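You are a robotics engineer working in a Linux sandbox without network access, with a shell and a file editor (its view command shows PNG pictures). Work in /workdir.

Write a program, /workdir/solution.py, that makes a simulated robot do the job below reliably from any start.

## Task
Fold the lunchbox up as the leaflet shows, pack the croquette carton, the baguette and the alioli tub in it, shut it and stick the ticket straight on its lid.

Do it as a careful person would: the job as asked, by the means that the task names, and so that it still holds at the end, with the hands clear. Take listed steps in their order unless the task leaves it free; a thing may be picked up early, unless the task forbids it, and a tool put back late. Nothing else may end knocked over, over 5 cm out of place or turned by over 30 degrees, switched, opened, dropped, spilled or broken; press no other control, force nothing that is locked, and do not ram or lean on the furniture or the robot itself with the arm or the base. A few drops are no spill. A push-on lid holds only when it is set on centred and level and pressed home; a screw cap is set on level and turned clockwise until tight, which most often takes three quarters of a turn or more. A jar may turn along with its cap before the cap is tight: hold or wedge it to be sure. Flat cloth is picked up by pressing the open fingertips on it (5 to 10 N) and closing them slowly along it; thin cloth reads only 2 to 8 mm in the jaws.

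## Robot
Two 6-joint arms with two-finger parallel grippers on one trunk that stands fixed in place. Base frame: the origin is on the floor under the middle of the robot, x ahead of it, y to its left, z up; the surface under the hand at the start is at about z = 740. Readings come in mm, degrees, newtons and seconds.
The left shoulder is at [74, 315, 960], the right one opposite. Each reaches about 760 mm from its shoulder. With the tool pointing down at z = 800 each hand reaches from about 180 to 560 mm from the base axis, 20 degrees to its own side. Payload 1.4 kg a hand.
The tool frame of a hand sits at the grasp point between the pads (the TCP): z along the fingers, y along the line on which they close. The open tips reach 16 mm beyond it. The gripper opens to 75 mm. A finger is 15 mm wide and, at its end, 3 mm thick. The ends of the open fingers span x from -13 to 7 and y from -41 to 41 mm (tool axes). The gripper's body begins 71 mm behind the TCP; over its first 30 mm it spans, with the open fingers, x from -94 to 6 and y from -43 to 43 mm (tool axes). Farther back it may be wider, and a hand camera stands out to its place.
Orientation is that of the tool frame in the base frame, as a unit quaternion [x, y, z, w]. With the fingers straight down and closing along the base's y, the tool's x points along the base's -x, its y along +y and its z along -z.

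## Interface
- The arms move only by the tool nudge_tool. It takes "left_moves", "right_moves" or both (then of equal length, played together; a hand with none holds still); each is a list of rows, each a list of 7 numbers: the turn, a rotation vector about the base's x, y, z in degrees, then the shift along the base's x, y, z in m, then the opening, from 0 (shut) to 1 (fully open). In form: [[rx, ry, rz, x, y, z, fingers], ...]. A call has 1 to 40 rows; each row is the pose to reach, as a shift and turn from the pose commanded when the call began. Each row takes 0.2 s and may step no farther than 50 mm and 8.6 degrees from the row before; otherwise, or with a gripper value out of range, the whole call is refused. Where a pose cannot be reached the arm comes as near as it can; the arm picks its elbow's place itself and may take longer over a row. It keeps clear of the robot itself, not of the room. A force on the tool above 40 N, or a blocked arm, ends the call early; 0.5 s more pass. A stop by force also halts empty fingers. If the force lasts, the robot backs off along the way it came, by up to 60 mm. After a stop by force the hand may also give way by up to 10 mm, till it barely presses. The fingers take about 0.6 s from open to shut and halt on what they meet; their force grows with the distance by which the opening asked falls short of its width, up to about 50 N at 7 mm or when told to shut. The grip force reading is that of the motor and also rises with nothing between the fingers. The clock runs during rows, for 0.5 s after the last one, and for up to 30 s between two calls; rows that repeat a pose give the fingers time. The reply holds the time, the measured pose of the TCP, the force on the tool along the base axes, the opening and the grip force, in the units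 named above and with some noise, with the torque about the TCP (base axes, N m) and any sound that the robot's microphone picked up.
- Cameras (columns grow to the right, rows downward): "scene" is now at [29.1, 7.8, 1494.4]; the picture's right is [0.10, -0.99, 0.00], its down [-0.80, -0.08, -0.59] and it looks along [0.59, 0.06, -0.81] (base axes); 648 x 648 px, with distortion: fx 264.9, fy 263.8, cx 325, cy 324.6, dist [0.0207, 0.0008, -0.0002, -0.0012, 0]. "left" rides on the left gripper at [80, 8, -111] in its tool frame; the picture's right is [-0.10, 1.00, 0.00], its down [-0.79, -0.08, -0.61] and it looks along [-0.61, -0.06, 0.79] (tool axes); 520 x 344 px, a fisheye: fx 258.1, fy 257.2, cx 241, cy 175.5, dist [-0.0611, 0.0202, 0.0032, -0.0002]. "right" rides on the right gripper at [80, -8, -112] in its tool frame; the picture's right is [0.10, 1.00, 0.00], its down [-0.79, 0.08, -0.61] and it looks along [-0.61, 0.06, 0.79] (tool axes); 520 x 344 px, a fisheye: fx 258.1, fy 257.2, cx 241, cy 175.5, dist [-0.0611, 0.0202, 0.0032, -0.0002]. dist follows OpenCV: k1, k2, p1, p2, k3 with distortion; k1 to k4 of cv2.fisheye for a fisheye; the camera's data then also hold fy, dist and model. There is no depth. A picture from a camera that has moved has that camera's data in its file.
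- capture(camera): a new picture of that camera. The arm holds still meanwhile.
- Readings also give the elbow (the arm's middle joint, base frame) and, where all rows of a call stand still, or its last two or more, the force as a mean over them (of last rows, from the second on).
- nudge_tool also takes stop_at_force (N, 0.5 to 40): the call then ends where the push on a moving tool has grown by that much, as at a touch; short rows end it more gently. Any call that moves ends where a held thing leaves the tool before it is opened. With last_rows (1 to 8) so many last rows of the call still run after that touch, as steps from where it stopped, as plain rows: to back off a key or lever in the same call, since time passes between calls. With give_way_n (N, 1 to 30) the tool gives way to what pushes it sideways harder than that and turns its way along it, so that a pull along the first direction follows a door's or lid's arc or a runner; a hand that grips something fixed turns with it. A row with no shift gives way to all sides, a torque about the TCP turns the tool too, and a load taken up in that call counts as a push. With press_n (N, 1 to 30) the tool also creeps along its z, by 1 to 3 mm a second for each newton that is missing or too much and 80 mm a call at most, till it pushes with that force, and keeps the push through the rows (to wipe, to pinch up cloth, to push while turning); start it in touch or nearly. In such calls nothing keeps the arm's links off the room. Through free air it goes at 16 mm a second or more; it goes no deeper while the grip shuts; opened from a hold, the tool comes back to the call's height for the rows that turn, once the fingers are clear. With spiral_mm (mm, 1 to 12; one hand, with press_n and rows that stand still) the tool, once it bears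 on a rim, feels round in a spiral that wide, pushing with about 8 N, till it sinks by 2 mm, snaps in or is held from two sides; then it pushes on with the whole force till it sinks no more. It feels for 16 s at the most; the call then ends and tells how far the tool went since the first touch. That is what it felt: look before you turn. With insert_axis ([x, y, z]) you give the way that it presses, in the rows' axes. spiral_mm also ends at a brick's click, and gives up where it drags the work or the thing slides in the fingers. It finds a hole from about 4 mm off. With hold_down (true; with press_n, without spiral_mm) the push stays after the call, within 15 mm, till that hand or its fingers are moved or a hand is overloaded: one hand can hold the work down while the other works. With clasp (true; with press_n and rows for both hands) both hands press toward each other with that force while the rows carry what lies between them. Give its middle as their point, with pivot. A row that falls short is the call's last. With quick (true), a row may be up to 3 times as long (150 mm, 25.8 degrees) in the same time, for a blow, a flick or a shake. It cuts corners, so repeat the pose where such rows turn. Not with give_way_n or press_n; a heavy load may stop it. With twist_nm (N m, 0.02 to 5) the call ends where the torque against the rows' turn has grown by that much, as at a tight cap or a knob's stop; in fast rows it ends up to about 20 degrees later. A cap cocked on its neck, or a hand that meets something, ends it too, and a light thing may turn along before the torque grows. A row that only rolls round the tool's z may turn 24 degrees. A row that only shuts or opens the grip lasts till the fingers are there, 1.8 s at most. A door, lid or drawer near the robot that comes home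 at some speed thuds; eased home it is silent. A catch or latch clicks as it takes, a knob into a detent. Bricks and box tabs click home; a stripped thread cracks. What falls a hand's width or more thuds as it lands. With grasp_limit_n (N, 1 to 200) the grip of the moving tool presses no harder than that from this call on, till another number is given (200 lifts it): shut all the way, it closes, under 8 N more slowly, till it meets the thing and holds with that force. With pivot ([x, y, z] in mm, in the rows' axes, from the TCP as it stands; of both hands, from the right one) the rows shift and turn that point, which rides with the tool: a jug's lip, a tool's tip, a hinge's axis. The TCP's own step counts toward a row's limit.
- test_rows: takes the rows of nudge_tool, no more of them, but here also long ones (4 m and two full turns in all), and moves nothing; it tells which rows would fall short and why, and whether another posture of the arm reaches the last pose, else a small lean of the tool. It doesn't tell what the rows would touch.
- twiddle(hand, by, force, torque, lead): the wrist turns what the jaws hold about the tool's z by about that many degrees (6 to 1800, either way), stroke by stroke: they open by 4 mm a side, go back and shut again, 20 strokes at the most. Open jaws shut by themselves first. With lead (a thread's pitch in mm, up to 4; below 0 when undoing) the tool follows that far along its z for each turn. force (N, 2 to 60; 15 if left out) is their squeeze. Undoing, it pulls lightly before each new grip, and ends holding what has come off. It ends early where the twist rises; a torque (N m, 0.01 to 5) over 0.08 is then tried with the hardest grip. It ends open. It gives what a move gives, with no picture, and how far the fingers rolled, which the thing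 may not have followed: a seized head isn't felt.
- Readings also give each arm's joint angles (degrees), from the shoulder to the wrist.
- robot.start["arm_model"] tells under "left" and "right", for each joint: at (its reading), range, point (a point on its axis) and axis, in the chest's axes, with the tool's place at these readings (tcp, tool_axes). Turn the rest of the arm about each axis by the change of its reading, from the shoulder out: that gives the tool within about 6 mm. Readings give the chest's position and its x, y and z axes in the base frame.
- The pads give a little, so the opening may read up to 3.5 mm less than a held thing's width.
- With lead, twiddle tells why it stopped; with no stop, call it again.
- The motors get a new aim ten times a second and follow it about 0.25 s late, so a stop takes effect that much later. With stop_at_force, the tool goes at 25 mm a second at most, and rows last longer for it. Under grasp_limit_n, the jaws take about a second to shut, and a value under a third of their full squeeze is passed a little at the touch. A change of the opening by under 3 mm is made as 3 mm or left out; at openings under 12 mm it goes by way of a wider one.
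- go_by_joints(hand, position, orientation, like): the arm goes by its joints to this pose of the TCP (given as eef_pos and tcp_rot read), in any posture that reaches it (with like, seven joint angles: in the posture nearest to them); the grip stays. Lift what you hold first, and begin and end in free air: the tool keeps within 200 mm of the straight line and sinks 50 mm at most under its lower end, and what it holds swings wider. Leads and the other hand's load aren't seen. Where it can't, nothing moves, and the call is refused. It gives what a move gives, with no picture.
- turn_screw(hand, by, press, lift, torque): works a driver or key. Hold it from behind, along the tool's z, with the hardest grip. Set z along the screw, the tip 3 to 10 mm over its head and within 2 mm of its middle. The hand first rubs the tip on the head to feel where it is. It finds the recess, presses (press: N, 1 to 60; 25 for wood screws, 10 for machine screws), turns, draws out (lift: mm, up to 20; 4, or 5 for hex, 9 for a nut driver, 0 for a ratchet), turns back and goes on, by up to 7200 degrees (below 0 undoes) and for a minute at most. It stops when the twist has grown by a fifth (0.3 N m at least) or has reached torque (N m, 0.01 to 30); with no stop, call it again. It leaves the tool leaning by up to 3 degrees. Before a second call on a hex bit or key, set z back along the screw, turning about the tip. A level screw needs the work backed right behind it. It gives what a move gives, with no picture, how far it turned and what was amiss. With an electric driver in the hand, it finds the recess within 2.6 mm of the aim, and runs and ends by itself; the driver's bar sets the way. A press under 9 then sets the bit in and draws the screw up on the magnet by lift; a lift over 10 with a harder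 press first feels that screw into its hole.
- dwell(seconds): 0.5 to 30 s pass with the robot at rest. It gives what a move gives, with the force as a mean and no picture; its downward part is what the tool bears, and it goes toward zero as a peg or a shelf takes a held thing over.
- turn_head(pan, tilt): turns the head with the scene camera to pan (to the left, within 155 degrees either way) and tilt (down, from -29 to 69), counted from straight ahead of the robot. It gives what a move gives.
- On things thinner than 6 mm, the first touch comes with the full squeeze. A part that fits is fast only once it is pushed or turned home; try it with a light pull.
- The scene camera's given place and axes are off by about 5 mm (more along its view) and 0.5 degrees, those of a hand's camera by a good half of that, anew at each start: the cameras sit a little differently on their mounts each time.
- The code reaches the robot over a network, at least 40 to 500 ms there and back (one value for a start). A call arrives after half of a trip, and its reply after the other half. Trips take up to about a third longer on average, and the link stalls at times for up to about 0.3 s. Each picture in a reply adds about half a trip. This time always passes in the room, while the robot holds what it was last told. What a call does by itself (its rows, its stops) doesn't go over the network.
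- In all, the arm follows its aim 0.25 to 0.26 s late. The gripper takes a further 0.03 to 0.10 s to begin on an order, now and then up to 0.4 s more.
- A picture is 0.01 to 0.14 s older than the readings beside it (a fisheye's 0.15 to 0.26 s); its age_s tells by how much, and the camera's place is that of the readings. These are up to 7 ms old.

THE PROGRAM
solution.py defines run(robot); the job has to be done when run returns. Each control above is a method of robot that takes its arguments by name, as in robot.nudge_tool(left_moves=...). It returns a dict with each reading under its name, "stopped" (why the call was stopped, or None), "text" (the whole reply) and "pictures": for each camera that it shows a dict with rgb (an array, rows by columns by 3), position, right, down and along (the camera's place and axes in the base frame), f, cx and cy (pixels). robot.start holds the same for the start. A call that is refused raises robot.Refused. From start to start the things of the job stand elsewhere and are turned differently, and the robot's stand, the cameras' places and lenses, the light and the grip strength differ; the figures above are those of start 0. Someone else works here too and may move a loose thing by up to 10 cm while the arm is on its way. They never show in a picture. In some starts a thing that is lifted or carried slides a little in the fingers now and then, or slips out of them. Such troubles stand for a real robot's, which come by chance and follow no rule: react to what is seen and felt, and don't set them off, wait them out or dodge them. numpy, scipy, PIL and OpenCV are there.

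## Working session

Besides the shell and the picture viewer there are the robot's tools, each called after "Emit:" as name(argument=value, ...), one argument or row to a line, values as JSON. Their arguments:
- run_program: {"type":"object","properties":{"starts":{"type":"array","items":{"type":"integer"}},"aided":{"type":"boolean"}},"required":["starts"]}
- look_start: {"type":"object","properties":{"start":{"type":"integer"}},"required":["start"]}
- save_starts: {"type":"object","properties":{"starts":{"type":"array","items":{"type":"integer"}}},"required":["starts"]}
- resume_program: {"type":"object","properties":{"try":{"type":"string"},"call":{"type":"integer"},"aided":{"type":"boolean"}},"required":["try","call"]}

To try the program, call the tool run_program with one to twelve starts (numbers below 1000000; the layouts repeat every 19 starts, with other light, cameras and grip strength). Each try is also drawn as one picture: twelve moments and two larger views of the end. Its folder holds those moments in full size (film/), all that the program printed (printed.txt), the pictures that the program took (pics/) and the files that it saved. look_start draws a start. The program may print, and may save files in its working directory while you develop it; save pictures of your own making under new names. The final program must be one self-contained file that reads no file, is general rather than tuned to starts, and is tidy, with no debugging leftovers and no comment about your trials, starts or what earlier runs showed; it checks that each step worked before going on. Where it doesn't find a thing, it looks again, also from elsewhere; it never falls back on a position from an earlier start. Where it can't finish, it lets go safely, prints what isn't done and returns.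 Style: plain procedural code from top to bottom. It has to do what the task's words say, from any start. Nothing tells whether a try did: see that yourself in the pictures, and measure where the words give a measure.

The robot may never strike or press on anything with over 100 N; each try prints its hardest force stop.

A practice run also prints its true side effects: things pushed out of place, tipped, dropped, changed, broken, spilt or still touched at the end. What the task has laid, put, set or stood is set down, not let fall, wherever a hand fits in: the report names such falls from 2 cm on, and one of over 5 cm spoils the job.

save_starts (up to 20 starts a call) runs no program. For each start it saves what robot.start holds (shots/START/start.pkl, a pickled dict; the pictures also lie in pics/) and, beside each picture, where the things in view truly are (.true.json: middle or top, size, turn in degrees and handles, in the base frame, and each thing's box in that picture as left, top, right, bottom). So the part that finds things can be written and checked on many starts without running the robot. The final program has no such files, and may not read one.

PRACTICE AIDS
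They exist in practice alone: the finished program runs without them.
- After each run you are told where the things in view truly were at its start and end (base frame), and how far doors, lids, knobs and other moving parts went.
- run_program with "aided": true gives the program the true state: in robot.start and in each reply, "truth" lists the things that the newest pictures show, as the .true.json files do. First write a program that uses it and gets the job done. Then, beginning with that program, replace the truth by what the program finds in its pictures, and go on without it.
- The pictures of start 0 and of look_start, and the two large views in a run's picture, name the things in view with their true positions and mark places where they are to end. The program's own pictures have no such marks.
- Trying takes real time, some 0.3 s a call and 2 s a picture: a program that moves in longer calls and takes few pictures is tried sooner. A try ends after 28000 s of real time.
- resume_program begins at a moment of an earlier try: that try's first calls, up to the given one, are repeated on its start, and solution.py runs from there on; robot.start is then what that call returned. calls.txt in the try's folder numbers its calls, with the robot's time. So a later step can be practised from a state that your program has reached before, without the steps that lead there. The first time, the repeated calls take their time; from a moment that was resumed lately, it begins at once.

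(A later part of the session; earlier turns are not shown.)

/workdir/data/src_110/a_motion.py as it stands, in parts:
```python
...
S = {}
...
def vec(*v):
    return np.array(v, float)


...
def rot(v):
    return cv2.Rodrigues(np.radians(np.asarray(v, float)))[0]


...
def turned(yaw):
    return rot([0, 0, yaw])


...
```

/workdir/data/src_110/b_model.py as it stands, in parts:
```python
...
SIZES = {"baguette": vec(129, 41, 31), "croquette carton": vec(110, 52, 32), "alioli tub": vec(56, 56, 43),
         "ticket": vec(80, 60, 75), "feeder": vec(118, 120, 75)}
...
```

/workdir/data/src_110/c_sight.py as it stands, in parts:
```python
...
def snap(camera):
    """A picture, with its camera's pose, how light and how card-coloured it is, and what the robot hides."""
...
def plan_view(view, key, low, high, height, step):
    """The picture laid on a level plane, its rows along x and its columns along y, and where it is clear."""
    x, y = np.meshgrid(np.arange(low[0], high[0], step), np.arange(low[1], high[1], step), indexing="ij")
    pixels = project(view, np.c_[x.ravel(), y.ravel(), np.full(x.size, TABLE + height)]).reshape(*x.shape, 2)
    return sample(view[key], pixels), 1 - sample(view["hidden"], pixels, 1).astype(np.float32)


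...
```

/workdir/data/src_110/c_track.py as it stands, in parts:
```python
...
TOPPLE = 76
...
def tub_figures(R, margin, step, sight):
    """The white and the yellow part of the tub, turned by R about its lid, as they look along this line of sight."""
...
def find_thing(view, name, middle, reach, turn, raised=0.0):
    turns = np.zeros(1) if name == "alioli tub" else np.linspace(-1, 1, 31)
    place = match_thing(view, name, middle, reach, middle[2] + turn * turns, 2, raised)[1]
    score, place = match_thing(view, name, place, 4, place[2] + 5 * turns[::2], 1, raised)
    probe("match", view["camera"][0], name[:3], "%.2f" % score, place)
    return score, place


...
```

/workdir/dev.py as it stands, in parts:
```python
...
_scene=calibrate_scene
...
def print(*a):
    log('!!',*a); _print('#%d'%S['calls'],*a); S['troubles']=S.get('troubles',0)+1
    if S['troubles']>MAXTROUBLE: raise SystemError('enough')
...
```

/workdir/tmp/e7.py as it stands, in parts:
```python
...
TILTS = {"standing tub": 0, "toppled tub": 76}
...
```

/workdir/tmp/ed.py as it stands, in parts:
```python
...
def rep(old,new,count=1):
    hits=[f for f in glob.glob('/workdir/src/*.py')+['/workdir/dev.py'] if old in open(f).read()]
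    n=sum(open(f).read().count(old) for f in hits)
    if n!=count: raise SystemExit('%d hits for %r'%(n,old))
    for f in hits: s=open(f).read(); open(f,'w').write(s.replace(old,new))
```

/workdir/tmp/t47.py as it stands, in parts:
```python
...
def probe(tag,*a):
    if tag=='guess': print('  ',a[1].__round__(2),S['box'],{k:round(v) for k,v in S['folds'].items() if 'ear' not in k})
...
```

```bash
cd /workdir && cat dev.py; sed -n 80,113p solution.py; sed -n 356,420p solution.py; sed -n 690,747p solution.py; sed -n 853,868p solution.py; sed -n 2072,2084p solution.py
```

```text
# ================================================================ DEV
import pickle, base64, time, traceback, copy
np.set_printoptions(precision=1, suppress=True, linewidth=220)
A=np.array
SHORT={'right front ear':'right front ear','left front ear':'left front ear','right back ear':'right back ear','left back ear':'left back ear','front wall':'front','back wall':'back','right outer wall':'right outer','left outer wall':'left outer','right wall top':'right top','left wall top':'left top','right inner wall':'right inner','left inner wall':'left inner','lid':'lid','tuck flap':'tuck','right lid wing':'right wing','left lid wing':'left wing'}
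PIV={'lunchbox front wall':(-61.5,0),'lunchbox back wall':(61.5,0),'lunchbox left outer wall':(0,103.2),'lunchbox right outer wall':(0,-103.2)}
D=dict(views=[],events=[]); LOG=[]
def log(*a):
    LOG.append(' '.join(map(str,a)))
def brief(a): return ' '.join(f"{''.join(w[0] for w in k.split()).upper() if ' ' in k else k}={v:.0f}" for k,v in sorted(a.items()) if abs(v)>1.5 and not (abs(v-90)<2.5 and ('ear' in k or S['folds'].get('left inner',0)>80 and k not in('lid','tuck') and 'wing' not in k)))
def true_box(T):
    if 'lunchbox' not in T: return None
    b=T['lunchbox']; yaw=wrapped(b['yaw']+90,180)
    k=cos(b['tilt']); P=A([(0,0)]+[PIV[n] for n in PIV if n in T],float); P[:,0]=61.5+(P[:,0]-61.5)*k
    Q=A([b['centre'][:2]]+[T[n]['pivot'][:2] for n in PIV if n in T],float)
    p,q=P-P.mean(0),Q-Q.mean(0); z=((p[:,0]-1j*p[:,1])*(q[:,0]+1j*q[:,1])).sum()+3000*np.exp(1j*np.radians(yaw))
    yaw=np.degrees(np.angle(z)); return np.r_[Q.mean(0)-turned(yaw)[:2,:2]@P.mean(0),yaw]
def gauged(x):
    a,b=S.get('gauge',(np.zeros(3),np.zeros(3)))
    return np.r_[b[:2]+turned(b[2]-a[2])[:2,:2]@(x[:2]-a[:2]),x[2]+b[2]-a[2]]
def true_state(T):
    f={SHORT[t['name'][9:]]:t['now'] for t in T.values() if 'now' in t}; x=true_box(T); things={}; more={}
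    if x is not None: f['base']=float(T['lunchbox']['tilt']); x=gauged(x)
    for n in SIZES:
        if n in T: things[n]=gauged(vec(*T[n]['centre'][:2],T[n]['yaw']+90*(n=='ticket'))); more[n]=(T[n]['centre'][2]-740,T[n]['tilt'])
    return dict(box=x,folds=f,things=things,more=more)
def probe(tag,*args):
    out=['  %-9s #%d t%.0f'%(tag,S['calls'],S['last']['time'])]
    for h in args:
        if isinstance(h,str) and h in HANDS:
            p,R=tip_pose(h); g,Rg=goal_pose(h); B=turned(S['box'][2])
            out+=[h[0],in_box(p).round().astype(int),'e',(p-g)@B,'r%.0f'%norm(rotvec(R@Rg.T)),'F',(A(S['last'][h+'_contact_force'])@B).round().astype(int),'g',gap_of(h)]
        else: out.append(h)
    if tag=='share': S['share']=args[0]; return
    if tag=='match' and S.get('inside'): S.setdefault('scores',[]).append(args[0]+args[2]); return
    if S['last'].get('truth') and 'gauge' in S and tag!='match':
        if tag.endswith('!'):
            e=dict(kind='probe',args=(tag,),before=state(),first=len(D['views']),step=S.get('step')); [snap(c) for c in ('scene',)+HANDS]; e.update(last=len(D['views']),truth=true_state(S['T']),after=e['before']); D['events'].append(e)
        t=true_state({**{t['name']:t for t in S['last']['truth']},**S['T']}); out+=['|','' if t['box'] is None else t['box']-S['box'],brief(t['folds'])]
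    log(*out)
class Counting:
    def __init__(s,r): s.r=r; s.start=r.start; s.Refused=r.Refused
    def __getattr__(s,n):
        f=getattr(s.r,n)
        def g(**k):
            S['calls']+=1; r=f(**k)
            if n=='capture': S['T'].update({t['name']:t for t in r.get('truth') or []})
            else:
                S['T']={}
                for l in r['text'].split('\n'):
                    if l.startswith(('heard','stopped')) or 'out of reach' in l: log('    >> #%d'%S['calls'],l.replace(', approached as far as the arm can','')[:110],*([r[h+'_contact_force'] for h in HANDS] if 'limit' in l else []))
            return r
        return g
_snap=snap
def snap(camera):
    v=_snap(camera)
    pic={k:v[k] for k in ('position','right','down','along','f','fy','cx','cy','dist','model')}; pic['rgb']=cv2.imencode('.png',v['rgb'],[cv2.IMWRITE_PNG_COMPRESSION,1])[1]
    D['views'].append(dict(camera=camera,pic=pic,q={h:S[h]['q'] for h in HANDS},gaps={h:gap_of(h) for h in HANDS},call=S['calls']))
    return v
def state(): return copy.deepcopy({k:v for k,v in S.items() if k not in('robot','last','T','table')})
def recorded(kind,real,cheat):
    def f(*args,**kw):
        if S.get('inside'): return real(*args,**kw)
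        e=dict(kind=kind,args=args,before=state(),first=len(D['views']),step=S.get('step')); D['events'].append(e); S['inside']=1; t0=time.process_time(); r=None
        try:
            if kind in CHEAT or real is None:
                take(S['robot'].dwell(seconds=0.5))
                for c in ('scene',)+HANDS: snap(c)
                return cheat(true_state(S['T']),*args)
            r=real(*args,**kw); return r
        finally:
            S['inside']=0; t=true_state(S['T']); e.update(last=len(D['views']),truth=t,after=state())
            if kind in('look','survey'):
                log(' ',kind,'e%d #%d'%(len(D['events'])-1,S['calls']),S['box'],'moved',S['box']-e['before']['box'],'q%.2f'%S.get('share',0),brief(S['folds']),*(['| ERR',S['box']-t['box'],' '.join('%s%+.0f'%(k,fold(k)-v) for k,v in t['folds'].items() if abs(fold(k)-v)>3)] if kind not in CHEAT and t['box'] is not None else []),'%.1fs'%(time.process_time()-t0))
            else:
                log(' ',kind,'e%d #%d'%(len(D['events'])-1,S['calls']),*S.pop('scores',[]),'' if r is None else A(r),*['%s%s'%(n[:3],p.round().astype(int))+('' if n not in t['things'] else ' err%s z%.0f t%.0f'%(np.r_[(p-t['things'][n])[:2],wrapped(p[2]-t['things'][n][2],180)*(n!='alioli tub')],*t['more'][n])) for n,p in S['things'].items() if n in args])
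            if kind=='look' and S['packed']: log('     in box',*['%s%s y%.0f z%.0f t%.0f'%(n[:3],in_box(above(p,0))[:2].round(),wrapped(p[2]-S['box'][2]-90*(n!='ticket'),180),*t['more'][n]) for n,p in t['things'].items() if norm(in_box(above(p,0)))<130])
    return f
def cheat_look(t,*a):
    if t['box'] is not None: S['box']=t['box']
    S['folds'].update(t['folds'])
def cheat_things(t,*a):
    S['things'].update(t['things']); p=S['things']['ticket']; S['things']['feeder']=p+43*vec(cos(p[2]),sin(p[2]),0)
look=recorded('look',globals().get('look'),cheat_look); survey=recorded('survey',globals().get('survey'),cheat_look)
find_things=recorded('things',find_things,cheat_things); spot=recorded('spot',spot,cheat_things)
ticket_in_hand=recorded('inhand',ticket_in_hand,None)
_scene=calibrate_scene
def calibrate_scene():
    _scene(); t=true_box(S['T'])
    if t is not None: S['gauge']=(t,S['box'])
    log('  scene',S['box'],t,S['scene']['calibration'])
STEPS[0]=(STEPS[0][0],calibrate_scene,*STEPS[0][2:])
_setup=setup
def setup(robot):
    if STATE: S.update(pickle.loads(base64.b64decode(STATE))); S.update(robot=Counting(robot),last=robot.start,T={}); [S[h].setdefault('load',None) for h in HANDS]; S.setdefault('doubted',np.zeros(3)); S.setdefault('fallen',None); S.setdefault('toppled',False); S.setdefault('seen',(S['box'],dict(S['folds'])))
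    else:
        _setup(Counting(robot)); S.update(calls=0,T={},key=str(A(S['left']['at']).round(1).tolist())+str(round(robot.start['pictures']['left']['f'],1)))
        for h,c in zip(HANDS,CALS.get(S['key'],())): S[h].update(calibration=A(c),calibrated=True)
_perform=perform; _print=print
def print(*a):
    log('!!',*a); _print('#%d'%S['calls'],*a); S['troubles']=S.get('troubles',0)+1
    if S['troubles']>MAXTROUBLE: raise SystemError('enough')
def perform(*step):
    i=[s[0] for s in STEPS].index(step[0])
    if i<FIRST: return True
    S['step']=i; S['troubles']=0; pickle.dump(state(),open('ckpt_%d.pkl'%i,'wb'))
    if i>LAST: raise SystemError('last step')
    log('=====',i,step[0],'#%d'%S['calls'],'t%.0f'%S['last']['time']); return _perform(*step)
_run=run
def run(robot):
    try: _run(robot)
    except SystemError as e: _print('END',e,S['step'])
    except Exception: log(traceback.format_exc()); _print(traceback.format_exc()[-400:])
    finally:
        open('log.txt','w').write('\n'.join(LOG)+'\n'); pickle.dump(D,open('data.pkl','wb'))
# ---------------------------------------------------------------- the arms

JOINTS = [0, 1, 3, 4, 5, 6]
STIFFNESS = vec(80, 80, 80, 10, 10, 10)
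FRICTION = vec(0.4, -0.11, -0.1, 0.25, 0.64, 0.64)
FRICTION_GROWTH = vec(0, 0.00343, 0.00373, 0.0091, 0.0032, 0)
SAG = vec(0, 0.13, 0.15, 0, 0, 0)
FLEX = vec(0, 0.0003, 0.0002, 0.0021, 0.002, 0.01)
STRAIGHT_ELBOW = 16
TIP = vec(1, 0, 14.5)
PALM = vec(6, 0, -71)

# An arm's calibration: joint offsets, turn and shift of its camera, turn and shift of its shoulder.
USUAL_CALIBRATION = vec(0, 0.85, -0.1, 0, 0, 0, 0, 0, 0, 0, 0, -2.5, 0, -0.8, 0, 0, 0, 0)
CALIBRATION_SPREAD = vec(0.4, 0.4, 0.5, 3, 3, 3, 0.25, 0.25, 0.25, 3, 3, 2.5, 0.4, 0.4, 0.7, 12, 9, 4)


def setup(robot):
    S.update(robot=robot, last=robot.start, clicks=0, braced={}, anchor=None, fallen=None, toppled=False, packed=[], locked=[],
             folds={}, things={}, doubted=np.zeros(3), scene=dict(calibration=np.zeros(6)))
    chest = UP * round(robot.start["chest position"][2])
    for hand in HANDS:
        model, picture = robot.start["arm_model"][hand], robot.start["pictures"][hand]
        S[hand] = dict(at=np.array(model["at"])[JOINTS], limits=np.array(model["range"])[JOINTS],
                       points=np.array(model["point"])[JOINTS] + chest, axes=unit(np.array(model["axis"])[JOINTS]),
                       tcp=model["tcp"] + chest, tool=Rotation.from_matrix(np.array(model["tool_axes"]).T).as_matrix(),
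                       calibration=USUAL_CALIBRATION, gap=min(75.0, robot.start[hand + "_finger_gap"]), extra=np.zeros(3), load=None)
        S[hand]["limits"][2, 0] = STRAIGHT_ELBOW
        read_joints(hand)
        forget_aim(hand, False)
        p, R = chain(hand, S[hand]["q"])[:2]
        S[hand]["mount"] = (R.T @ (picture["position"] - p), R.T @ camera_axes(picture))




def bearing(hand, p):
    return heading(S[hand]["points"][0] - p) % 360


def attitude(camera, swing=0.0, tilt=0.0):
    """The tool with its camera toward that azimuth, swung toward the camera and tilted toward a finger."""
    return turned(camera - 180) @ rot([tilt, 0, 0]) @ rot([0, -swing, 0]) @ DOWN


def wrist_turn(hand, p, R):
    return wrapped(heading(cross(UP, R[:, 1])) - bearing(hand, p))


def posture(hand, p, R):
    """The joint angles for a pose that is well within reach, or None."""
    q, miss = solve(hand, p, R, vec(bearing(hand, p) - 180, 30, 90, 20, 90, -wrist_turn(hand, p, R)))
    return q if miss < 1 and q[2] > 28 and abs(q[3]) < 80 and abs(q[5]) < 111 else None


def hover(hand, p, R=None, gap=None, speed=250):
    """A way to p in free air, with the tool leant toward the shoulder as far as it takes to get there."""
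    R = goal_pose(hand)[1] if R is None else R
    axis = unit(cross(UP, S[hand]["points"][0] - p))
    lean = next((a for a in range(0, 61, 4) if posture(hand, p, rot(a * axis) @ R) is not None), 0)
    return way(p, rot(lean * axis) @ R, gap, speed=speed, free=p[2] > TABLE + 95)


def travel(hand, p, R, gap=None, speed=220):
    """Ways through free air that turn the wrist the way round that its range allows."""
    p0, R0 = goal_pose(hand)
    turn0, turn1 = wrist_turn(hand, p0, R0), wrist_turn(hand, p, R)
    lean0, lean1 = attitude(bearing(hand, p0) + turn0).T @ R0, attitude(bearing(hand, p) + turn1).T @ R
    ways = []
    for k in (0.25, 0.5, 0.75, 1):
        between = p0 + (p - p0) * k
        upright = attitude(bearing(hand, between) + turn0 + (turn1 - turn0) * k)
        ways.append(hover(hand, between, upright @ rot(k * rotvec(lean1 @ lean0.T)) @ lean0, gap, speed))
    return ways


def above(p, height):
    return vec(p[0], p[1], TABLE + height)


def lift(hand, height=130):
    p = goal_pose(hand)[0]
    go(hand, way(p + 15 * UP, speed=50), hover(hand, above(p, height)))


def park(*hands):
    """Takes the hands up and aside, out of the scene camera's view of the table, and opens those that are empty."""
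    ways = {}
    for hand in hands:
        p, home = goal_pose(hand)[0], vec(250, SIDE[hand] * 430, 980)
        if norm(p - home) > 5:
            ways[hand] = [hover(hand, above(p, max(p[2] - TABLE, 160))), way(home, attitude(180, 5), speed=250, free=True),
                          way(gap=None if S[hand]["load"] else 75, rows=2, free=True)]
    if ways:
        move(ways, 200)


# ---------------------------------------------------------------- the lunchbox
# Its frame: u toward the lid, v to the left, z up from the table. A fold is 0 when flat and 90 when done.
            best = (score.max(), vec(*(low + step * np.array(np.unravel_index(score.argmax(), score.shape))), yaw))
    return best


def calibrate_scene():
    """Finds the flat blank, and by its outline how the scene camera sits."""
    park(*HANDS)
    S["box"] = vec(350, 0, 0)
    view = snap("scene")
    box, x = search_box(view, 300, 48)[1], np.zeros(9)

    def errors(x):
        return box_errors(view, camera_pose(view, x[3:]), box_rims(panel_frames(box + x[:3], {})), match)

    for reach in (6, 4, 2, 2):
        match = match_box(view, camera_pose(view, x[3:]), panel_frames(box + x[:3], {}), reach)
        x = improve(errors, x, vec(50, 50, 10, 0.4, 0.4, 0.4, 3, 3, 8), max(0.5, reach / 6))
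    S["box"], S["scene"]["calibration"] = box + x[:3], x[3:]
    require((np.abs(errors(x)) < 1).sum() > max(100, 0.6 * match["shown"]), "the flat lunchbox was not found")
    S["seen"] = (S["box"], {})


# Places from which a hand looks at the blank: ahead, to its own side, height, turn, swing and tilt.
TOUR = [(-30, 200, 200, 20, 20, 0), (-30, 120, 190, 0, 5, 0), (-40, 0, 110, 0, 0, 0), (10, -30, 130, 0, 30, 12),
        (0, 60, 120, -40, 15, 0), (70, 90, 110, 0, 0, -20), (-20, 100, 130, 0, 40, 0), (-40, 70, 100, 90, 0, 0),
        (-20, 10, 130, 90, 0, 55), (-40, 50, 130, 90, 25, -25), (20, 110, 150, 90, 42, 0), (130, 260, 170, 80, 10, 45),
        (60, 340, 170, 70, 30, 0), (-60, 280, 160, 50, 10, 0)]


def fit_arm(hand, views):
    frames, x = panel_frames(S["box"], {}), np.zeros(18)
    points = box_rims(frames)

    def errors(x):
        return np.concatenate([box_errors(v, camera_pose(v, USUAL_CALIBRATION + x), points, m) for v, m in zip(views, matches)])

    for reach in (40, 30, 20, 12, 6, 3, 3):
        matches = [match_box(v, camera_pose(v, USUAL_CALIBRATION + x), frames, reach) for v in views]
        x = improve(errors, x, CALIBRATION_SPREAD, max(0.7, reach / 6))
    require((np.abs(errors(x)) < 1).sum() > 0.5 * sum(m["shown"] for m in matches), "its pictures do not fit the flat lunchbox")
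    S[hand].update(calibration=USUAL_CALIBRATION + x, calibrated=True)


def calibrate_arm(hand):
    """Has the hand look at the flat blank from many places, to learn where its fingertips and camera really are."""
    s, box, views = SIDE[hand], S["box"], []
    centre = vec(np.clip(box[0], 355, 400), np.clip(box[1], -50, 50), TABLE)
    for ahead, aside, height, turn, swing, tilt in TOUR:
        go(hand, way(centre + vec(ahead, s * aside, height), attitude(180 - s * turn, swing, s * tilt), speed=250), way(rows=3))
        views.append(snap(hand))
    park(hand)
    accept(fit_views([snap("scene")], (), 1))
    require(norm(S["box"] - box) < 2.5, "the lunchbox was moved meanwhile")
    fit_arm(hand, views)


# ---------------------------------------------------------------- following the lunchbox

def survey():
    """Looks for the lunchbox afresh, as it was last seen, as it was last folded or tipped back, and from three sides at its folds."""
    names = [name for name in PANELS if name in S["folds"] and name not in S["locked"]]
    box, seen = S["seen"][0], {**S["folds"], **{name: S["seen"][1].get(name, 0.0) for name in names}}
    guesses = [seen, {**S["folds"], **{name: 0.55 * fold(name) for name in names if fold(name) > seen[name] + 10}}]
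    if fold("back") > 15 and not S["locked"]:
        guesses += [dict(guesses[1], base=base, back=back) for base, back in ((0, 40), (21, 27), (36, 36), (38, 80))]
    view, matches = snap("scene"), []
    for folds in guesses:
        S.update(box=box, folds=folds)
        matches.append((*search_box(view, 160, 45), folds))
    matches.sort(key=lambda match: -match[0])
    S["box"] = matches[0][1]
    move({hand: [hover(hand, at(-50, SIDE[hand] * 240, 240), attitude(180 - 35 * SIDE[hand], 5))] for hand in HANDS})
    views, best = take_views(), (0, box, seen)
    for _, box, folds in matches:
# ---------------------------------------------------------------- the job

def is_found():
    return "seen" in S


def is_calibrated(hand):
    return "calibrated" in S[hand]


def is_clear():
    return "station" in S and not in_the_way()
```

```bash
cd /workdir && sed -n 154,182p solution.py; sed -n 313,356p solution.py; ls runs/109_start136 runs/109_start152; grep -n "time\|CPU\|slow" runs/109_start152/log.txt | head -3; nproc; python3 mk.py --last 2
```

```text
def read_joints(hand):
    q = np.array(S["last"][hand + "_joint angles"])[JOINTS]
    S[hand]["q"] = solve(hand, np.array(S["last"][hand + "_eef_pos"]), chain(hand, q)[1], q, chain)[0]


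def forget_aim(hand, unsure=True):
    S[hand].update(aim=S[hand]["q"], goal=S[hand]["q"], force=np.zeros(6), unsure=unsure)


def tip_pose(hand):
    return true_chain(hand, S[hand]["q"])[:2]


def goal_pose(hand):
    return true_chain(hand, S[hand]["goal"])[:2]


def gap_of(hand):
    return S["last"][hand + "_finger_gap"]


def take(reply):
    S["last"] = reply
    S["clicks"] += sum(line.count("click") for line in reply["text"].split("\n") if line.startswith("heard"))
    for hand in HANDS:
        read_joints(hand)
    return reply


def settle(hand, tolerance=1.0):
    """Corrects the aim until the fingertips are at their goal."""
    arm = S[hand]
    for _ in range(4):
        if norm(tip_pose(hand)[0] - goal_pose(hand)[0]) <= tolerance:
            return
        error, lead, band = arm["goal"] - arm["q"], arm["aim"] - arm["q"], dead_band(hand, arm["q"])
        pulling = (np.sign(lead) == np.sign(error)) & (np.abs(lead) > 0.6 * band)
        aim = np.where(pulling, arm["aim"] + error, arm["goal"] + 0.9 * np.sign(error) * band - SAG)
        send({hand: [(np.where(np.abs(error) > 0.07, aim, arm["q"] + 0.5 * lead), arm["gap"])]})


def relax(hand):
    """Takes all push off the hand where it stands."""
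    S[hand].update(goal=S[hand]["q"], force=np.zeros(6))
    send({hand: [(S[hand]["q"], S[hand]["gap"])] * 2})


def brace(hand, point, force=(0, 0, 0), torque=(0, 0, 0)):
    """Has the hand bear this load as well, from the other hand's next move on."""
    arm, force = S[hand], vec(*force)
    wrench = arm["force"] + np.r_[force, cross(point - goal_pose(hand)[0], force) + 1000 * vec(*torque)]
    S["braced"] = {hand: [(arm["goal"] + push_offset(hand, arm["goal"], wrench) - SAG, arm["gap"])]}


def follow(hand, *ways, limit=5.0, stride=12.0, braced=False):
    """Goes along the ways in short calls, and after each adds the push that it takes to keep the fingertips on them."""
    arm = S[hand]
    extra = arm["extra"] * np.any(arm["force"])
    for w in ways:
        (p0, R0), gap0, force0 = goal_pose(hand), arm["gap"], arm["force"][:3] - extra
        turn = rotvec(w["R"] @ R0.T)
        count = int(np.ceil(max(1, (norm(w["p"] - p0) + abs(w["gap"] - gap0) / 2) / stride)))
        for k in np.arange(1, count + 1) / count:
            part = dict(w, p=p0 + (w["p"] - p0) * k, R=rot(turn * k) @ R0, gap=gap0 + (w["gap"] - gap0) * k,
                        force=force0 + (w["force"] - force0) * k + extra)
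            if braced:
                brace(OTHER[hand], part["p"], -part["force"])
            go(hand, part, dict(part, rows=1))
            p, _, points, axes = true_chain(hand, arm["q"])
            levers = cross(axes, p - points)
            extra = extra + 0.7 * np.linalg.solve(levers.T @ (levers / STIFFNESS[:, None]) / 1000, part["p"] - p)
            arm["extra"] = extra = unit(extra) * min(limit, norm(extra))

runs/109_start136:
calls.txt
ckpt_0.pkl
ckpt_1.pkl
ckpt_10.pkl
ckpt_11.pkl
ckpt_12.pkl
ckpt_13.pkl
ckpt_14.pkl
ckpt_15.pkl
ckpt_16.pkl
ckpt_17.pkl
ckpt_18.pkl
ckpt_19.pkl
ckpt_2.pkl
ckpt_20.pkl
ckpt_21.pkl
ckpt_3.pkl
ckpt_4.pkl
ckpt_5.pkl
ckpt_6.pkl
ckpt_7.pkl
ckpt_8.pkl
ckpt_9.pkl
data.pkl
film
film.png
log.txt
pics
printed.txt
solution.py

runs/109_start152:
calls.txt
ckpt_0.pkl
ckpt_1.pkl
ckpt_10.pkl
ckpt_11.pkl
ckpt_12.pkl
ckpt_13.pkl
ckpt_14.pkl
ckpt_15.pkl
ckpt_16.pkl
ckpt_17.pkl
ckpt_18.pkl
ckpt_19.pkl
ckpt_2.pkl
ckpt_20.pkl
ckpt_21.pkl
ckpt_3.pkl
ckpt_4.pkl
ckpt_5.pkl
ckpt_6.pkl
ckpt_7.pkl
ckpt_8.pkl
ckpt_9.pkl
data.pkl
film
film.png
log.txt
pics
printed.txt
solution.py
2
```

Emit:
run_program(
  starts=[228],
  aided=true,
)

```text
start 228: the program ran to its end; ended at 109 s after 62 calls; force stops 0; side effects: none; picture: runs/112_start228/film.png
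truly, at the start (base frame, mm): lunchbox middle [313.0, 19.0, 741.0], turned -72.0 degrees; croquette carton middle [469.0, 294.0, 756.0], turned 56.0 degrees; lunchbox inside top [317.0, 20.0, 743.0], turned -72.0 degrees; baguette middle [677.0, 388.0, 755.0], turned -51.0 degrees; alioli tub middle [497.0, 415.0, 762.0], turned 90.0 degrees; ticket middle [498.0, -265.0, 815.0], turned -70.0 degrees; lunchbox right front ear middle [266.0, -131.0, 741.0], turned to -0.0 degrees (shut 90.0, open 0.0); lunchbox front wall middle [225.0, -10.0, 741.0], turned to 0.0 degrees (shut 90.0, open 0.0); lunchbox right outer wall middle [356.0, -109.0, 741.0], turned to 0.0 degrees (shut 90.0, open 0.0); lunchbox right wall top middle [367.0, -142.0, 741.0], turned to 0.0 degrees (shut 90.0, open 0.0); lunchbox right inner wall middle [378.0, -175.0, 741.0], turned to 0.0 degrees (shut 90.0, open 0.0); lunchbox left inner wall middle [248.0, 213.0, 741.0], turned to 0.0 degrees (shut 90.0, open 0.0); lunchbox left back ear middle [360.0, 169.0, 741.0], turned to 0.0 degrees (shut 90.0, open 0.0); lunchbox right back ear middle [440.0, -73.0, 741.0], turned to 0.0 degrees (shut 90.0, open 0.0); lunchbox back wall middle [401.0, 49.0, 741.0], turned to -0.0 degrees (shut 90.0, open 0.0); lunchbox left lid wing middle [452.0, 187.0, 741.0], turned to 0.0 degrees (shut 90.0, open 0.0)
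truly, at the end (base frame, mm): lunchbox middle [313.0, 19.0, 741.0], turned -72.0 degrees; croquette carton middle [469.0, 294.0, 756.0], turned 56.0 degrees; lunchbox inside top [317.0, 20.0, 743.0], turned -72.0 degrees; baguette middle [677.0, 388.0, 755.0], turned -51.0 degrees; alioli tub middle [497.0, 415.0, 762.0], turned 90.0 degrees; ticket middle [498.0, -265.0, 815.0], turned -70.0 degrees; lunchbox left inner wall middle [248.0, 213.0, 741.0], turned to 0.0 degrees (shut 90.0, open 0.0); lunchbox left wall top middle [259.0, 180.0, 741.0], turned to 0.0 degrees (shut 90.0, open 0.0); lunchbox right inner wall middle [378.0, -175.0, 741.0], turned to 0.0 degrees (shut 90.0, open 0.0); lunchbox left back ear middle [360.0, 169.0, 741.0], turned to 0.0 degrees (shut 90.0, open 0.0); lunchbox left outer wall middle [270.0, 147.0, 741.0], turned to 0.0 degrees (shut 90.0, open 0.0); lunchbox right front ear middle [266.0, -131.0, 741.0], turned to -0.0 degrees (shut 90.0, open 0.0); lunchbox right wall top middle [367.0, -142.0, 741.0], turned to 0.0 degrees (shut 90.0, open 0.0); label feeder middle [539.0, -251.0, 777.0], turned -70.0 degrees; lunchbox left lid wing middle [452.0, 187.0, 741.0], turned to 0.0 degrees (shut 90.0, open 0.0); lunchbox left front ear middle [186.0, 111.0, 741.0], turned to -0.0 degrees (shut 90.0, open 0.0)
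truly, parts that move: lunchbox right front ear turns from 90 (shut) to 0 (open) degrees: -0 at the start, -0 to -0 on the way, -0 at the end; lunchbox front wall turns from 90 (shut) to 0 (open) degrees: 0 at the start, 0 to 0 on the way, 0 at the end; lunchbox right outer wall turns from 90 (shut) to 0 (open) degrees: 0 at the start, 0 to 0 on the way, 0 at the end; lunchbox right wall top turns from 90 (shut) to 0 (open) degrees: 0 at the start, 0 to 0 on the way, 0 at the end; lunchbox right inner wall turns from 90 (shut) to 0 (open) degrees: 0 at the start, 0 to 0 on the way, 0 at the end; lunchbox left inner wall turns from 90 (shut) to 0 (open) degrees: 0 at the start, 0 to 0 on the way, 0 at the end; lunchbox left back ear turns from 90 (shut) to 0 (open) degrees: 0 at the start, 0 to 0 on the way, 0 at the end; lunchbox right back ear turns from 90 (shut) to 0 (open) degrees: 0 at the start, 0 to 0 on the way, 0 at the end
END last step 3
```

```bash
cd /workdir && cp data/final_110.py solution.py; grep -n "oppled\|TOPPLE" src/*.py; sed -n 593,618p solution.py; ls tmp/*.py | tr '\n' ' '; grep -l "ali\[.* t\(7\|1[0-9]\)[0-9]" runs/*/log.txt | tr '\n' ' '; echo; grep -o "things e[0-9]* .*ali\[.* t1[0-9][0-9]" runs/*/log.txt | cut -c1-200 | head
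```

```text
src/a_motion.py:98:    S.update(robot=robot, last=robot.start, clicks=0, braced={}, anchor=None, fallen=None, toppled=False, packed=[], locked=[],
src/c_track.py:142:         "toppled tub": (["white", "crust"], 29, 0.38), "ticket": (["white"], 75, 0.89)}
src/c_track.py:144:TOPPLE = 76
src/c_track.py:165:    if name == "toppled tub":
src/c_track.py:166:        return tub_figures(turned(yaw) @ rot([0, TOPPLE, 0]), margin, step, sight)
src/c_track.py:205:def is_toppled(name):
src/c_track.py:206:    return name == "alioli tub" and S["toppled"]
src/c_track.py:212:    S["toppled"] = False
src/c_track.py:220:        score, place = find_thing(view, "toppled tub", near, 45, 180)
src/c_track.py:221:        S["toppled"] = score > 1
src/c_track.py:251:        score, place = find_thing(view, "toppled tub" if is_toppled(name) else name, before, 20, 12)
src/e_pack.py:53:    """Where the food rests; for the toppled tub, where it would stand if it were righted about its lid."""
src/e_pack.py:54:    return above(S["things"][name], 3 * lies_in_box(name) - 11 * is_toppled(name))
src/e_pack.py:59:    return swing - TOPPLE * is_toppled(name) * np.sign(cos(camera - S["things"][name][2]))
src/e_pack.py:69:    if is_toppled(name):
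src/e_pack.py:101:        (u, v), top = FOODS[name]["place"], SIZES[name][2] + 3 + 11 * is_toppled(name)
src/e_pack.py:289:        if not 0 <= S["left"]["swing"] <= 30 or is_toppled(name) or lies_in_box(name):
src/e_pack.py:292:    require(not is_toppled(name), "the tub does not stand")
def snap(camera):
    """A picture, with its camera's pose, how light and how card-coloured it is, and what the robot hides."""
    view = dict(S["robot"].capture(camera=camera)["pictures"][camera], camera=camera, q=S[camera].get("q"))
    view["axes"] = camera_axes(view)
    view["pose"] = eye, axes = camera_pose(view)
    red, green, blue = np.log(cv2.GaussianBlur(view["rgb"].astype(np.float32), (0, 0), 0.7) + 3).transpose(2, 0, 1)
    hidden = cv2.morphologyEx(np.uint8(view["rgb"].max(2) < 20), cv2.MORPH_OPEN, np.ones((5, 5)))
    for part in robot_parts(camera):
        part = part[unit(part - eye) @ axes[:, 2] > 0.2]
        if len(part) > 2:
            cv2.fillConvexPoly(hidden, cv2.convexHull(np.int32(project(view, part).round())), 1)
    tone, margin = green - blue - 0.45 * (red - green), 9 if camera in HANDS else 3
    return dict(view, light=green, white=blue, tone=tone, crust=tone + 0.15 * green, hidden=cv2.dilate(hidden, np.ones((margin, margin))))


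def sample(image, pixels, outside=0.0):
    return map_coordinates(image, [pixels[..., 1], pixels[..., 0]], order=int(image.dtype != np.uint8), cval=outside)


def plan_view(view, key, low, high, height, step):
    """The picture laid on a level plane, its rows along x and its columns along y, and where it is clear."""
    x, y = np.meshgrid(np.arange(low[0], high[0], step), np.arange(low[1], high[1], step), indexing="ij")
    pixels = project(view, np.c_[x.ravel(), y.ravel(), np.full(x.size, TABLE + height)]).reshape(*x.shape, 2)
    return sample(view[key], pixels), 1 - sample(view["hidden"], pixels, 1).astype(np.float32)


tmp/armfit.py tmp/c1.py tmp/c2.py tmp/c3.py tmp/c4.py tmp/c5.py tmp/d.py tmp/d2.py tmp/drop.py tmp/dry2.py tmp/e.py tmp/e1.py tmp/e10.py tmp/e11.py tmp/e2.py tmp/e3.py tmp/e4.py tmp/e5.py tmp/e6.py tmp/e7.py tmp/e8.py tmp/e9.py tmp/ed.py tmp/endsheet.py tmp/fit0.py tmp/h.py tmp/k.py tmp/lay.py tmp/lay2.py tmp/lg.py tmp/lid_old1.py tmp/lid_old2.py tmp/lint.py tmp/m.py tmp/mc.py tmp/mock.py tmp/packsheet.py tmp/pe.py tmp/q.py tmp/r.py tmp/r1.py tmp/reach.py tmp/sh.py tmp/sheet.py tmp/sl.py tmp/steps_main.py tmp/steps_old1.py tmp/steps_old2.py tmp/steps_old3.py tmp/t.py tmp/t1.py tmp/t10.py tmp/t11.py tmp/t12.py tmp/t13.py tmp/t14.py tmp/t15.py tmp/t16.py tmp/t17.py tmp/t2.py tmp/t20.py tmp/t21.py tmp/t22.py tmp/t23.py tmp/t24.py tmp/t25.py tmp/t26.py tmp/t27.py tmp/t3.py tmp/t30.py tmp/t31.py tmp/t32.py tmp/t33.py tmp/t34.py tmp/t35.py tmp/t36.py tmp/t37.py tmp/t4.py tmp/t40.py tmp/t41.py tmp/t42.py tmp/t43.py tmp/t44.py tmp/t45.py tmp/t46.py tmp/t47.py tmp/t48.py tmp/t49.py tmp/t5.py tmp/t6.py tmp/t7.py tmp/t8.py tmp/t9.py tmp/tk.py tmp/tk2.py tmp/top.py tmp/tour.py tmp/tour2.py tmp/tourfit.py tmp/v.py tmp/x.py tmp/x1.py runs/082_start0/log.txt runs/082_start16/log.txt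 runs/088_start53/log.txt runs/094_start23/log.txt runs/100_start119/log.txt runs/104_start114/log.txt 
```

```bash
cd /workdir && cat tmp/ed.py; cat > tmp/e20.py <<'EOF'
import sys; sys.path.insert(0,'tmp')
from ed import rep
rep('fallen=None, toppled=False, packed','fallen=None, guises={}, packed')
rep('''"toppled tub": (["white", "crust"], 29, 0.38), "ticket"''','''"toppled tub": (["white", "crust"], 29, 0.38), "upturned tub": (["white", "crust"], 3, 0.38), "ticket"''')
rep('TOPPLE = 76\n','TILTS = {"toppled tub": 76, "upturned tub": 180}\n')
rep('''    if name == "toppled tub":
        return tub_figures(turned(yaw) @ rot([0, TOPPLE, 0]), margin, step, sight)''','''    if name in TILTS:
        return tub_figures(turned(yaw) @ rot([0, TILTS[name], 0]), margin, step, sight)''')
EOF
python3 tmp/e20.py
cat > tmp/u1.py <<'EOF'
import glob,pickle,json,os,numpy as np,cv2
exec(''.join(l for l in ''.join(open(f).read() for f in sorted(glob.glob('src/*.py'))).splitlines(True) if not l.lstrip().startswith('probe(')))
np.set_printoptions(precision=1,suppress=True,linewidth=200)
S.update(pickle.load(open('runs/112_start228/ckpt_3.pkl','rb')))
_cp=camera_pose
def load(p):
    global camera_pose, robot_parts
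    c=json.load(open(p+'.json')); c={k:np.array(v) if isinstance(v,list) else v for k,v in c.items()}; c['rgb']=cv2.imread(p+'.png')[...,::-1].copy(); cam=p.split('_')[-1]
    class R:
        def capture(s,camera): return dict(pictures={camera:c})
    S['robot']=R(); robot_parts=lambda c:[]
    camera_pose=lambda v:_cp(v) if cam=='scene' else (v['position'],v['axes'])
    return snap(cam)
if __name__=='__main__':
    d='runs/111_start228/pics/'
    ims=[]
    for n,t in (('852_scene',(403,261)),('1007_scene',(403,261)),('1010_left',(403,261)),('1013_left',(403,261)),('795_scene',(540,420)),('814_scene',(540,420))):
        v=load(d+n); m=vec(*t,0)
        print(n,[(k[:3],round(float(s),2),p) for k in ('alioli tub','toppled tub','upturned tub') for s,p in [find_thing(v,k,m,45,180)]])
        row=[]
        for key in ('white','light','crust','tone'):
            a=plan_view(v,key,m[:2]-80,m[:2]+80,20,1)[0]; a=a-np.median(a); row.append(np.clip(128+a*(300 if key in('white','light') else 900),0,255).astype(np.uint8)[::-1,::-1])
        ims.append(np.vstack(row))
        if 'scene' in n:
            base=load(d+'750_scene'); low=vec(120,-110)
            for key in ('white','crust','light'):
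                gain,clear=plan_view(dict(v,gain=v[key]-base[key]),'gain',low,low+760,29,4)
                gain=cv2.GaussianBlur(gain,(0,0),2.5); i=((m[:2]-low)/4).astype(int)
                print('   ',key,low+4*np.array(np.unravel_index(gain.argmax(),gain.shape)),gain.max().round(3),gain[i[0]-9:i[0]+9,i[1]-9:i[1]+9].max().round(3))
    cv2.imwrite('tmp/v.png',np.hstack(ims))
EOF
python3 tmp/u1.py
```

```text
import re,glob
def sub(name,new):
    for f in glob.glob('/workdir/src/*.py'):
        s=open(f).read(); m=re.search(r'^def %s\(.*?(?=^\S|\Z)'%name,s,re.S|re.M)
        if m:
            s=s[:m.start()]+(new.strip('\n')+'\n\n\n' if new.strip() else '')+s[m.end():]; open(f,'w').write(s.rstrip('\n')+'\n'); return
    raise SystemExit('no def '+name)
def rep(old,new,count=1):
    hits=[f for f in glob.glob('/workdir/src/*.py')+['/workdir/dev.py'] if old in open(f).read()]
    n=sum(open(f).read().count(old) for f in hits)
    if n!=count: raise SystemExit('%d hits for %r'%(n,old))
    for f in hits: s=open(f).read(); open(f,'w').write(s.replace(old,new))
852_scene [('ali', 0.51, array([388., 248.,   0.])), ('top', 0.91, array([ 394.,  250., -139.])), ('upt', 0.99, array([ 407. ,  260. , -147.7]))]
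    white [484. 462.] 0.22 0.206
    crust [408. 262.] 0.092 0.092
    light [412. 262.] 0.236 0.236
1007_scene [('ali', 0.48, array([388., 248.,   0.])), ('top', 0.9, array([ 394. ,  251. , -139.7])), ('upt', 0.95, array([ 407. ,  260. , -147.7]))]
    white [120. 598.] 0.246 0.204
    crust [408. 262.] 0.094 0.094
    light [416. 578.] 0.245 0.235
1010_left [('ali', 0.25, array([420., 258.,   0.])), ('top', 0.76, array([406., 255., 127.])), ('upt', 0.99, array([ 414. ,  256. , -183.7]))]
1013_left [('ali', 0.31, array([408., 260.,   0.])), ('top', 0.65, array([412., 263., -41.])), ('upt', 1.15, array([ 403. ,  262. , -159.7]))]
795_scene [('ali', 0.73, array([502., 469.,   0.])), ('top', 0.85, array([516., 469., -55.])), ('upt', 0.28, array([ 491. ,  456. , -164.3]))]
    white [500. 466.] 0.383 0.115
    crust [504. 462.] 0.067 0.047
    light [500. 466.] 0.359 0.125
814_scene [('ali', 0.73, array([503., 469.,   0.])), ('top', 0.84, array([514., 469., -57.])), ('upt', 0.25, array([ 492. ,  454. , -164.3]))]
    white [500. 466.] 0.386 0.113
    crust [504. 462.] 0.067 0.048
    light [500. 466.] 0.362 0.124
```

View /workdir/tmp/v.png

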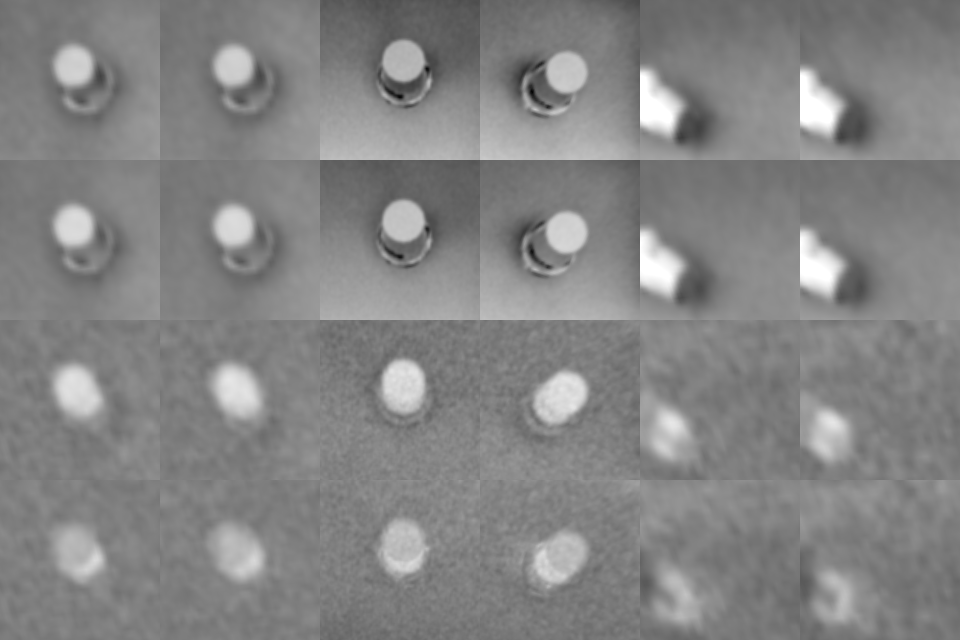

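```bash
cd /workdir && grep -n "SIZES" src/*.py | cut -c1-170 | head -8; grep -n -A2 "^SIZES" src/*.py; cat > tmp/e21.py <<'EOF'
import sys; sys.path.insert(0,'tmp')
from ed import rep, sub
rep('fallen=None, guises={}, packed','fallen=None, tub="alioli tub", packed')
rep('"upturned tub": (["white", "crust"], 3, 0.38)','"upturned tub": (["light"], 43, 0.89)')
rep('TILTS = {"toppled tub": 76, "upturned tub": 180}\n','TOPPLE = 76\n')
rep('''    if name in TILTS:
        return tub_figures(turned(yaw) @ rot([0, TILTS[name], 0]), margin, step, sight)''','''    if name == "toppled tub":
        return tub_figures(turned(yaw) @ rot([0, TOPPLE, 0]), margin, step, sight)''')
rep('"alioli tub": 2, "ticket": 20}','"alioli tub": 2, "upturned tub": 2, "ticket": 20}')
rep('np.zeros(1) if name == "alioli tub" else','np.zeros(1) if name in ("alioli tub", "upturned tub") else')
EOF
python3 tmp/e21.py
cat > tmp/u2.py <<'EOF'
exec(open('tmp/u1.py').read().split("if __name__")[0])
d='runs/111_start228/pics/'
for dia in (37,39,41):
    SIZES['upturned tub']=vec(dia,dia,43)
    print(dia,[(round(float(s),2),p[:2]) for n,t in (('852_scene',(403,261)),('1007_scene',(403,261)),('1010_left',(403,261)),('1013_left',(403,261)),('795_scene',(500,466)),('750_scene',(490,440))) for s,p in [find_thing(load(d+n),'upturned tub',vec(*t,0),60,0)]])
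SIZES['upturned tub']=vec(39,39,43)
out=[]
for r in '082_start0 082_start16 088_start53 094_start23 100_start119 104_start114'.split():
    D=pickle.load(open(f'runs/{r}/data.pkl','rb')); n=0
    for e in D['events']:
        if e['kind']=='things' and e['truth']['more'].get('alioli tub',(0,0))[1]>30 and n<2:
            n+=1; w=D['views'][e['first']]; c=dict(w['pic']); c['rgb']=cv2.imdecode(c['rgb'],1)
            class R:
                def capture(s,camera): return dict(pictures={camera:c})
            S['robot']=R(); S['scene']=e['before'].get('scene',S['scene']); camera_pose=_cp
            if w['camera']!='scene': continue
            s,p=find_thing(snap('scene'),'upturned tub',vec(500,270,0),350,0); print(r,e['truth']['things']['alioli tub'],e['truth']['more']['alioli tub'],round(float(s),2),p)
for r in sorted(glob.glob('runs/11[01]_*')):
    sc=sorted(glob.glob(r+'/pics/*_scene.png'),key=lambda p:int(os.path.basename(p).split('_')[0]))
    print(r[-3:],[(round(float(s),2),p[:2].astype(int).tolist()) for k in (3,-16) for s,p in [find_thing(load(sc[k][:-4]),'upturned tub',vec(500,270,0),350,0)]],end=' ')
EOF
time python3 tmp/u2.py
```

```text
src/b_model.py:111:SIZES = {"baguette": vec(129, 41, 31), "croquette carton": vec(110, 52, 32), "alioli tub": vec(56, 56, 43),
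src/b_model.py:116:    place, size = S["things"][name], SIZES[name]
src/c_track.py:167:    size, power, cells = SIZES[name], SQUARENESS[name], step * np.moveaxis(np.mgrid[-margin:margin + 1, -margin:margin + 1], 0, -1)
src/c_track.py:255:        sight = unit(above(before, SIZES[name][2]) - view["pose"][0])
src/e_pack.py:23:    cloud = block(-SIZES[name] / 2, SIZES[name] / 2, 9) @ turned(place[2]).T + above(place, 20)
src/e_pack.py:79:    p, width = bottom_of(name), SIZES[name][1]
src/e_pack.py:101:        (u, v), top = FOODS[name]["place"], SIZES[name][2] + 3 + 11 * is_toppled(name)
src/e_pack.py:105:    touches = ((turned(ahead) @ vec(-far, 0, SIZES[name][2] + 2 - max(0, far - 20)), roll, slant, gap)
src/b_model.py:111:SIZES = {"baguette": vec(129, 41, 31), "croquette carton": vec(110, 52, 32), "alioli tub": vec(56, 56, 43),
src/b_model.py-112-         "ticket": vec(80, 60, 75), "feeder": vec(118, 120, 75)}
src/b_model.py-113-
37 [(1.01, array([404., 258.])), (1.01, array([404., 258.])), (1.05, array([409., 257.])), (1.05, array([399., 266.])), (0.76, array([490., 464.])), (0.61, array([483., 502.]))]
39 [(1.02, array([404., 258.])), (1.02, array([404., 258.])), (1.07, array([409., 257.])), (1.06, array([399., 266.])), (0.77, array([490., 464.])), (0.54, array([501., 487.]))]
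41 [(1.01, array([404., 258.])), (1.01, array([404., 258.])), (1.05, array([409., 257.])), (1.02, array([399., 266.])), (0.77, array([491., 463.])), (0.55, array([501., 488.]))]Traceback (most recent call last):
  File "/workdir/tmp/u2.py", line 9, in <module>
    D=pickle.load(open(f'runs/{r}/data.pkl','rb')); n=0
                  ~~~~^^^^^^^^^^^^^^^^^^^^^^^^^^^
FileNotFoundError: [Errno 2] No such file or directory: 'runs/082_start0/data.pkl'

real	0m1.005s
user	0m1.121s
sys	0m0.075s
```

```bash
cd /workdir && ls runs/{082_start16,088_start53,094_start23,100_start119,104_start114}/data.pkl; sed -i "s/^for r in '082_start0 082_start16 088_start53 094_start23 100_start119 104_start114'.split():/for r in [r for r in '082_start0 082_start16 088_start53 094_start23 100_start119 104_start114'.split() if os.path.exists(f'runs\/{r}\/data.pkl')]:/" tmp/u2.py; time python3 tmp/u2.py | tail -n +4
```

```text
runs/094_start23/data.pkl
runs/100_start119/data.pkl
runs/104_start114/data.pkl
094_start23 [527.   45.8  41.8] (24.0, 76) 0.84 [386. 608.   0.]
094_start23 [527.   45.8  41.8] (24.0, 76) 0.81 [384. 607.   0.]
100_start119 [460.3 418.7  33.8] (24.0, 76) 0.84 [387. 612.   0.]
100_start119 [460.3 418.7  33.8] (24.0, 76) 0.82 [384. 611.   0.]
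104_start114 [354.1 404.6 149.9] (24.0, 76) 0.85 [401.  58.   0.]
104_start114 [563.1 399.3 102.9] (24.0, 76) 0.85 [401.  59.   0.]
209 [(0.77, [672, 362]), (0.75, [661, -75])] 210 [(0.79, [481, 193]), (0.75, [691, 30])] 211 [(0.77, [835, 19]), (0.78, [836, 21])] 212 [(0.76, [695, 95]), (0.77, [695, 95])] 213 [(0.81, [417, 605]), (0.86, [391, 611])] 214 [(0.83, [673, 312]), (0.81, [383, 614])] 215 [(0.79, [433, 227]), (0.81, [701, -58])] 216 [(0.83, [557, 307]), (0.8, [787, 37])] 217 [(0.83, [426, 623]), (0.83, [427, 618])] 218 [(0.76, [666, -75]), (0.77, [666, -75])] 219 [(0.86, [382, 604]), (0.86, [380, 607])] 220 [(0.75, [706, 18]), (0.73, [360, 48])] 221 [(0.81, [588, 183]), (0.8, [725, 14])] 222 [(0.83, [799, 31]), (0.82, [799, 31])] 223 [(0.82, [380, 611]), (0.75, [706, -56])] 224 [(0.83, [750, -57]), (0.83, [750, -57])] 225 [(0.75, [698, -25]), (0.77, [698, -25])] 226 [(0.84, [404, 606]), (0.86, [389, 608])] 227 [(0.75, [723, -75]), (0.76, [723, -74])] 228 [(0.83, [394, 594]), (1.01, [403, 255])] ls: cannot access 'runs/082_start16/data.pkl': No such file or directory
ls: cannot access 'runs/088_start53/data.pkl': No such file or directory

real	0m4.220s
user	0m6.433s
sys	0m0.559s
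```

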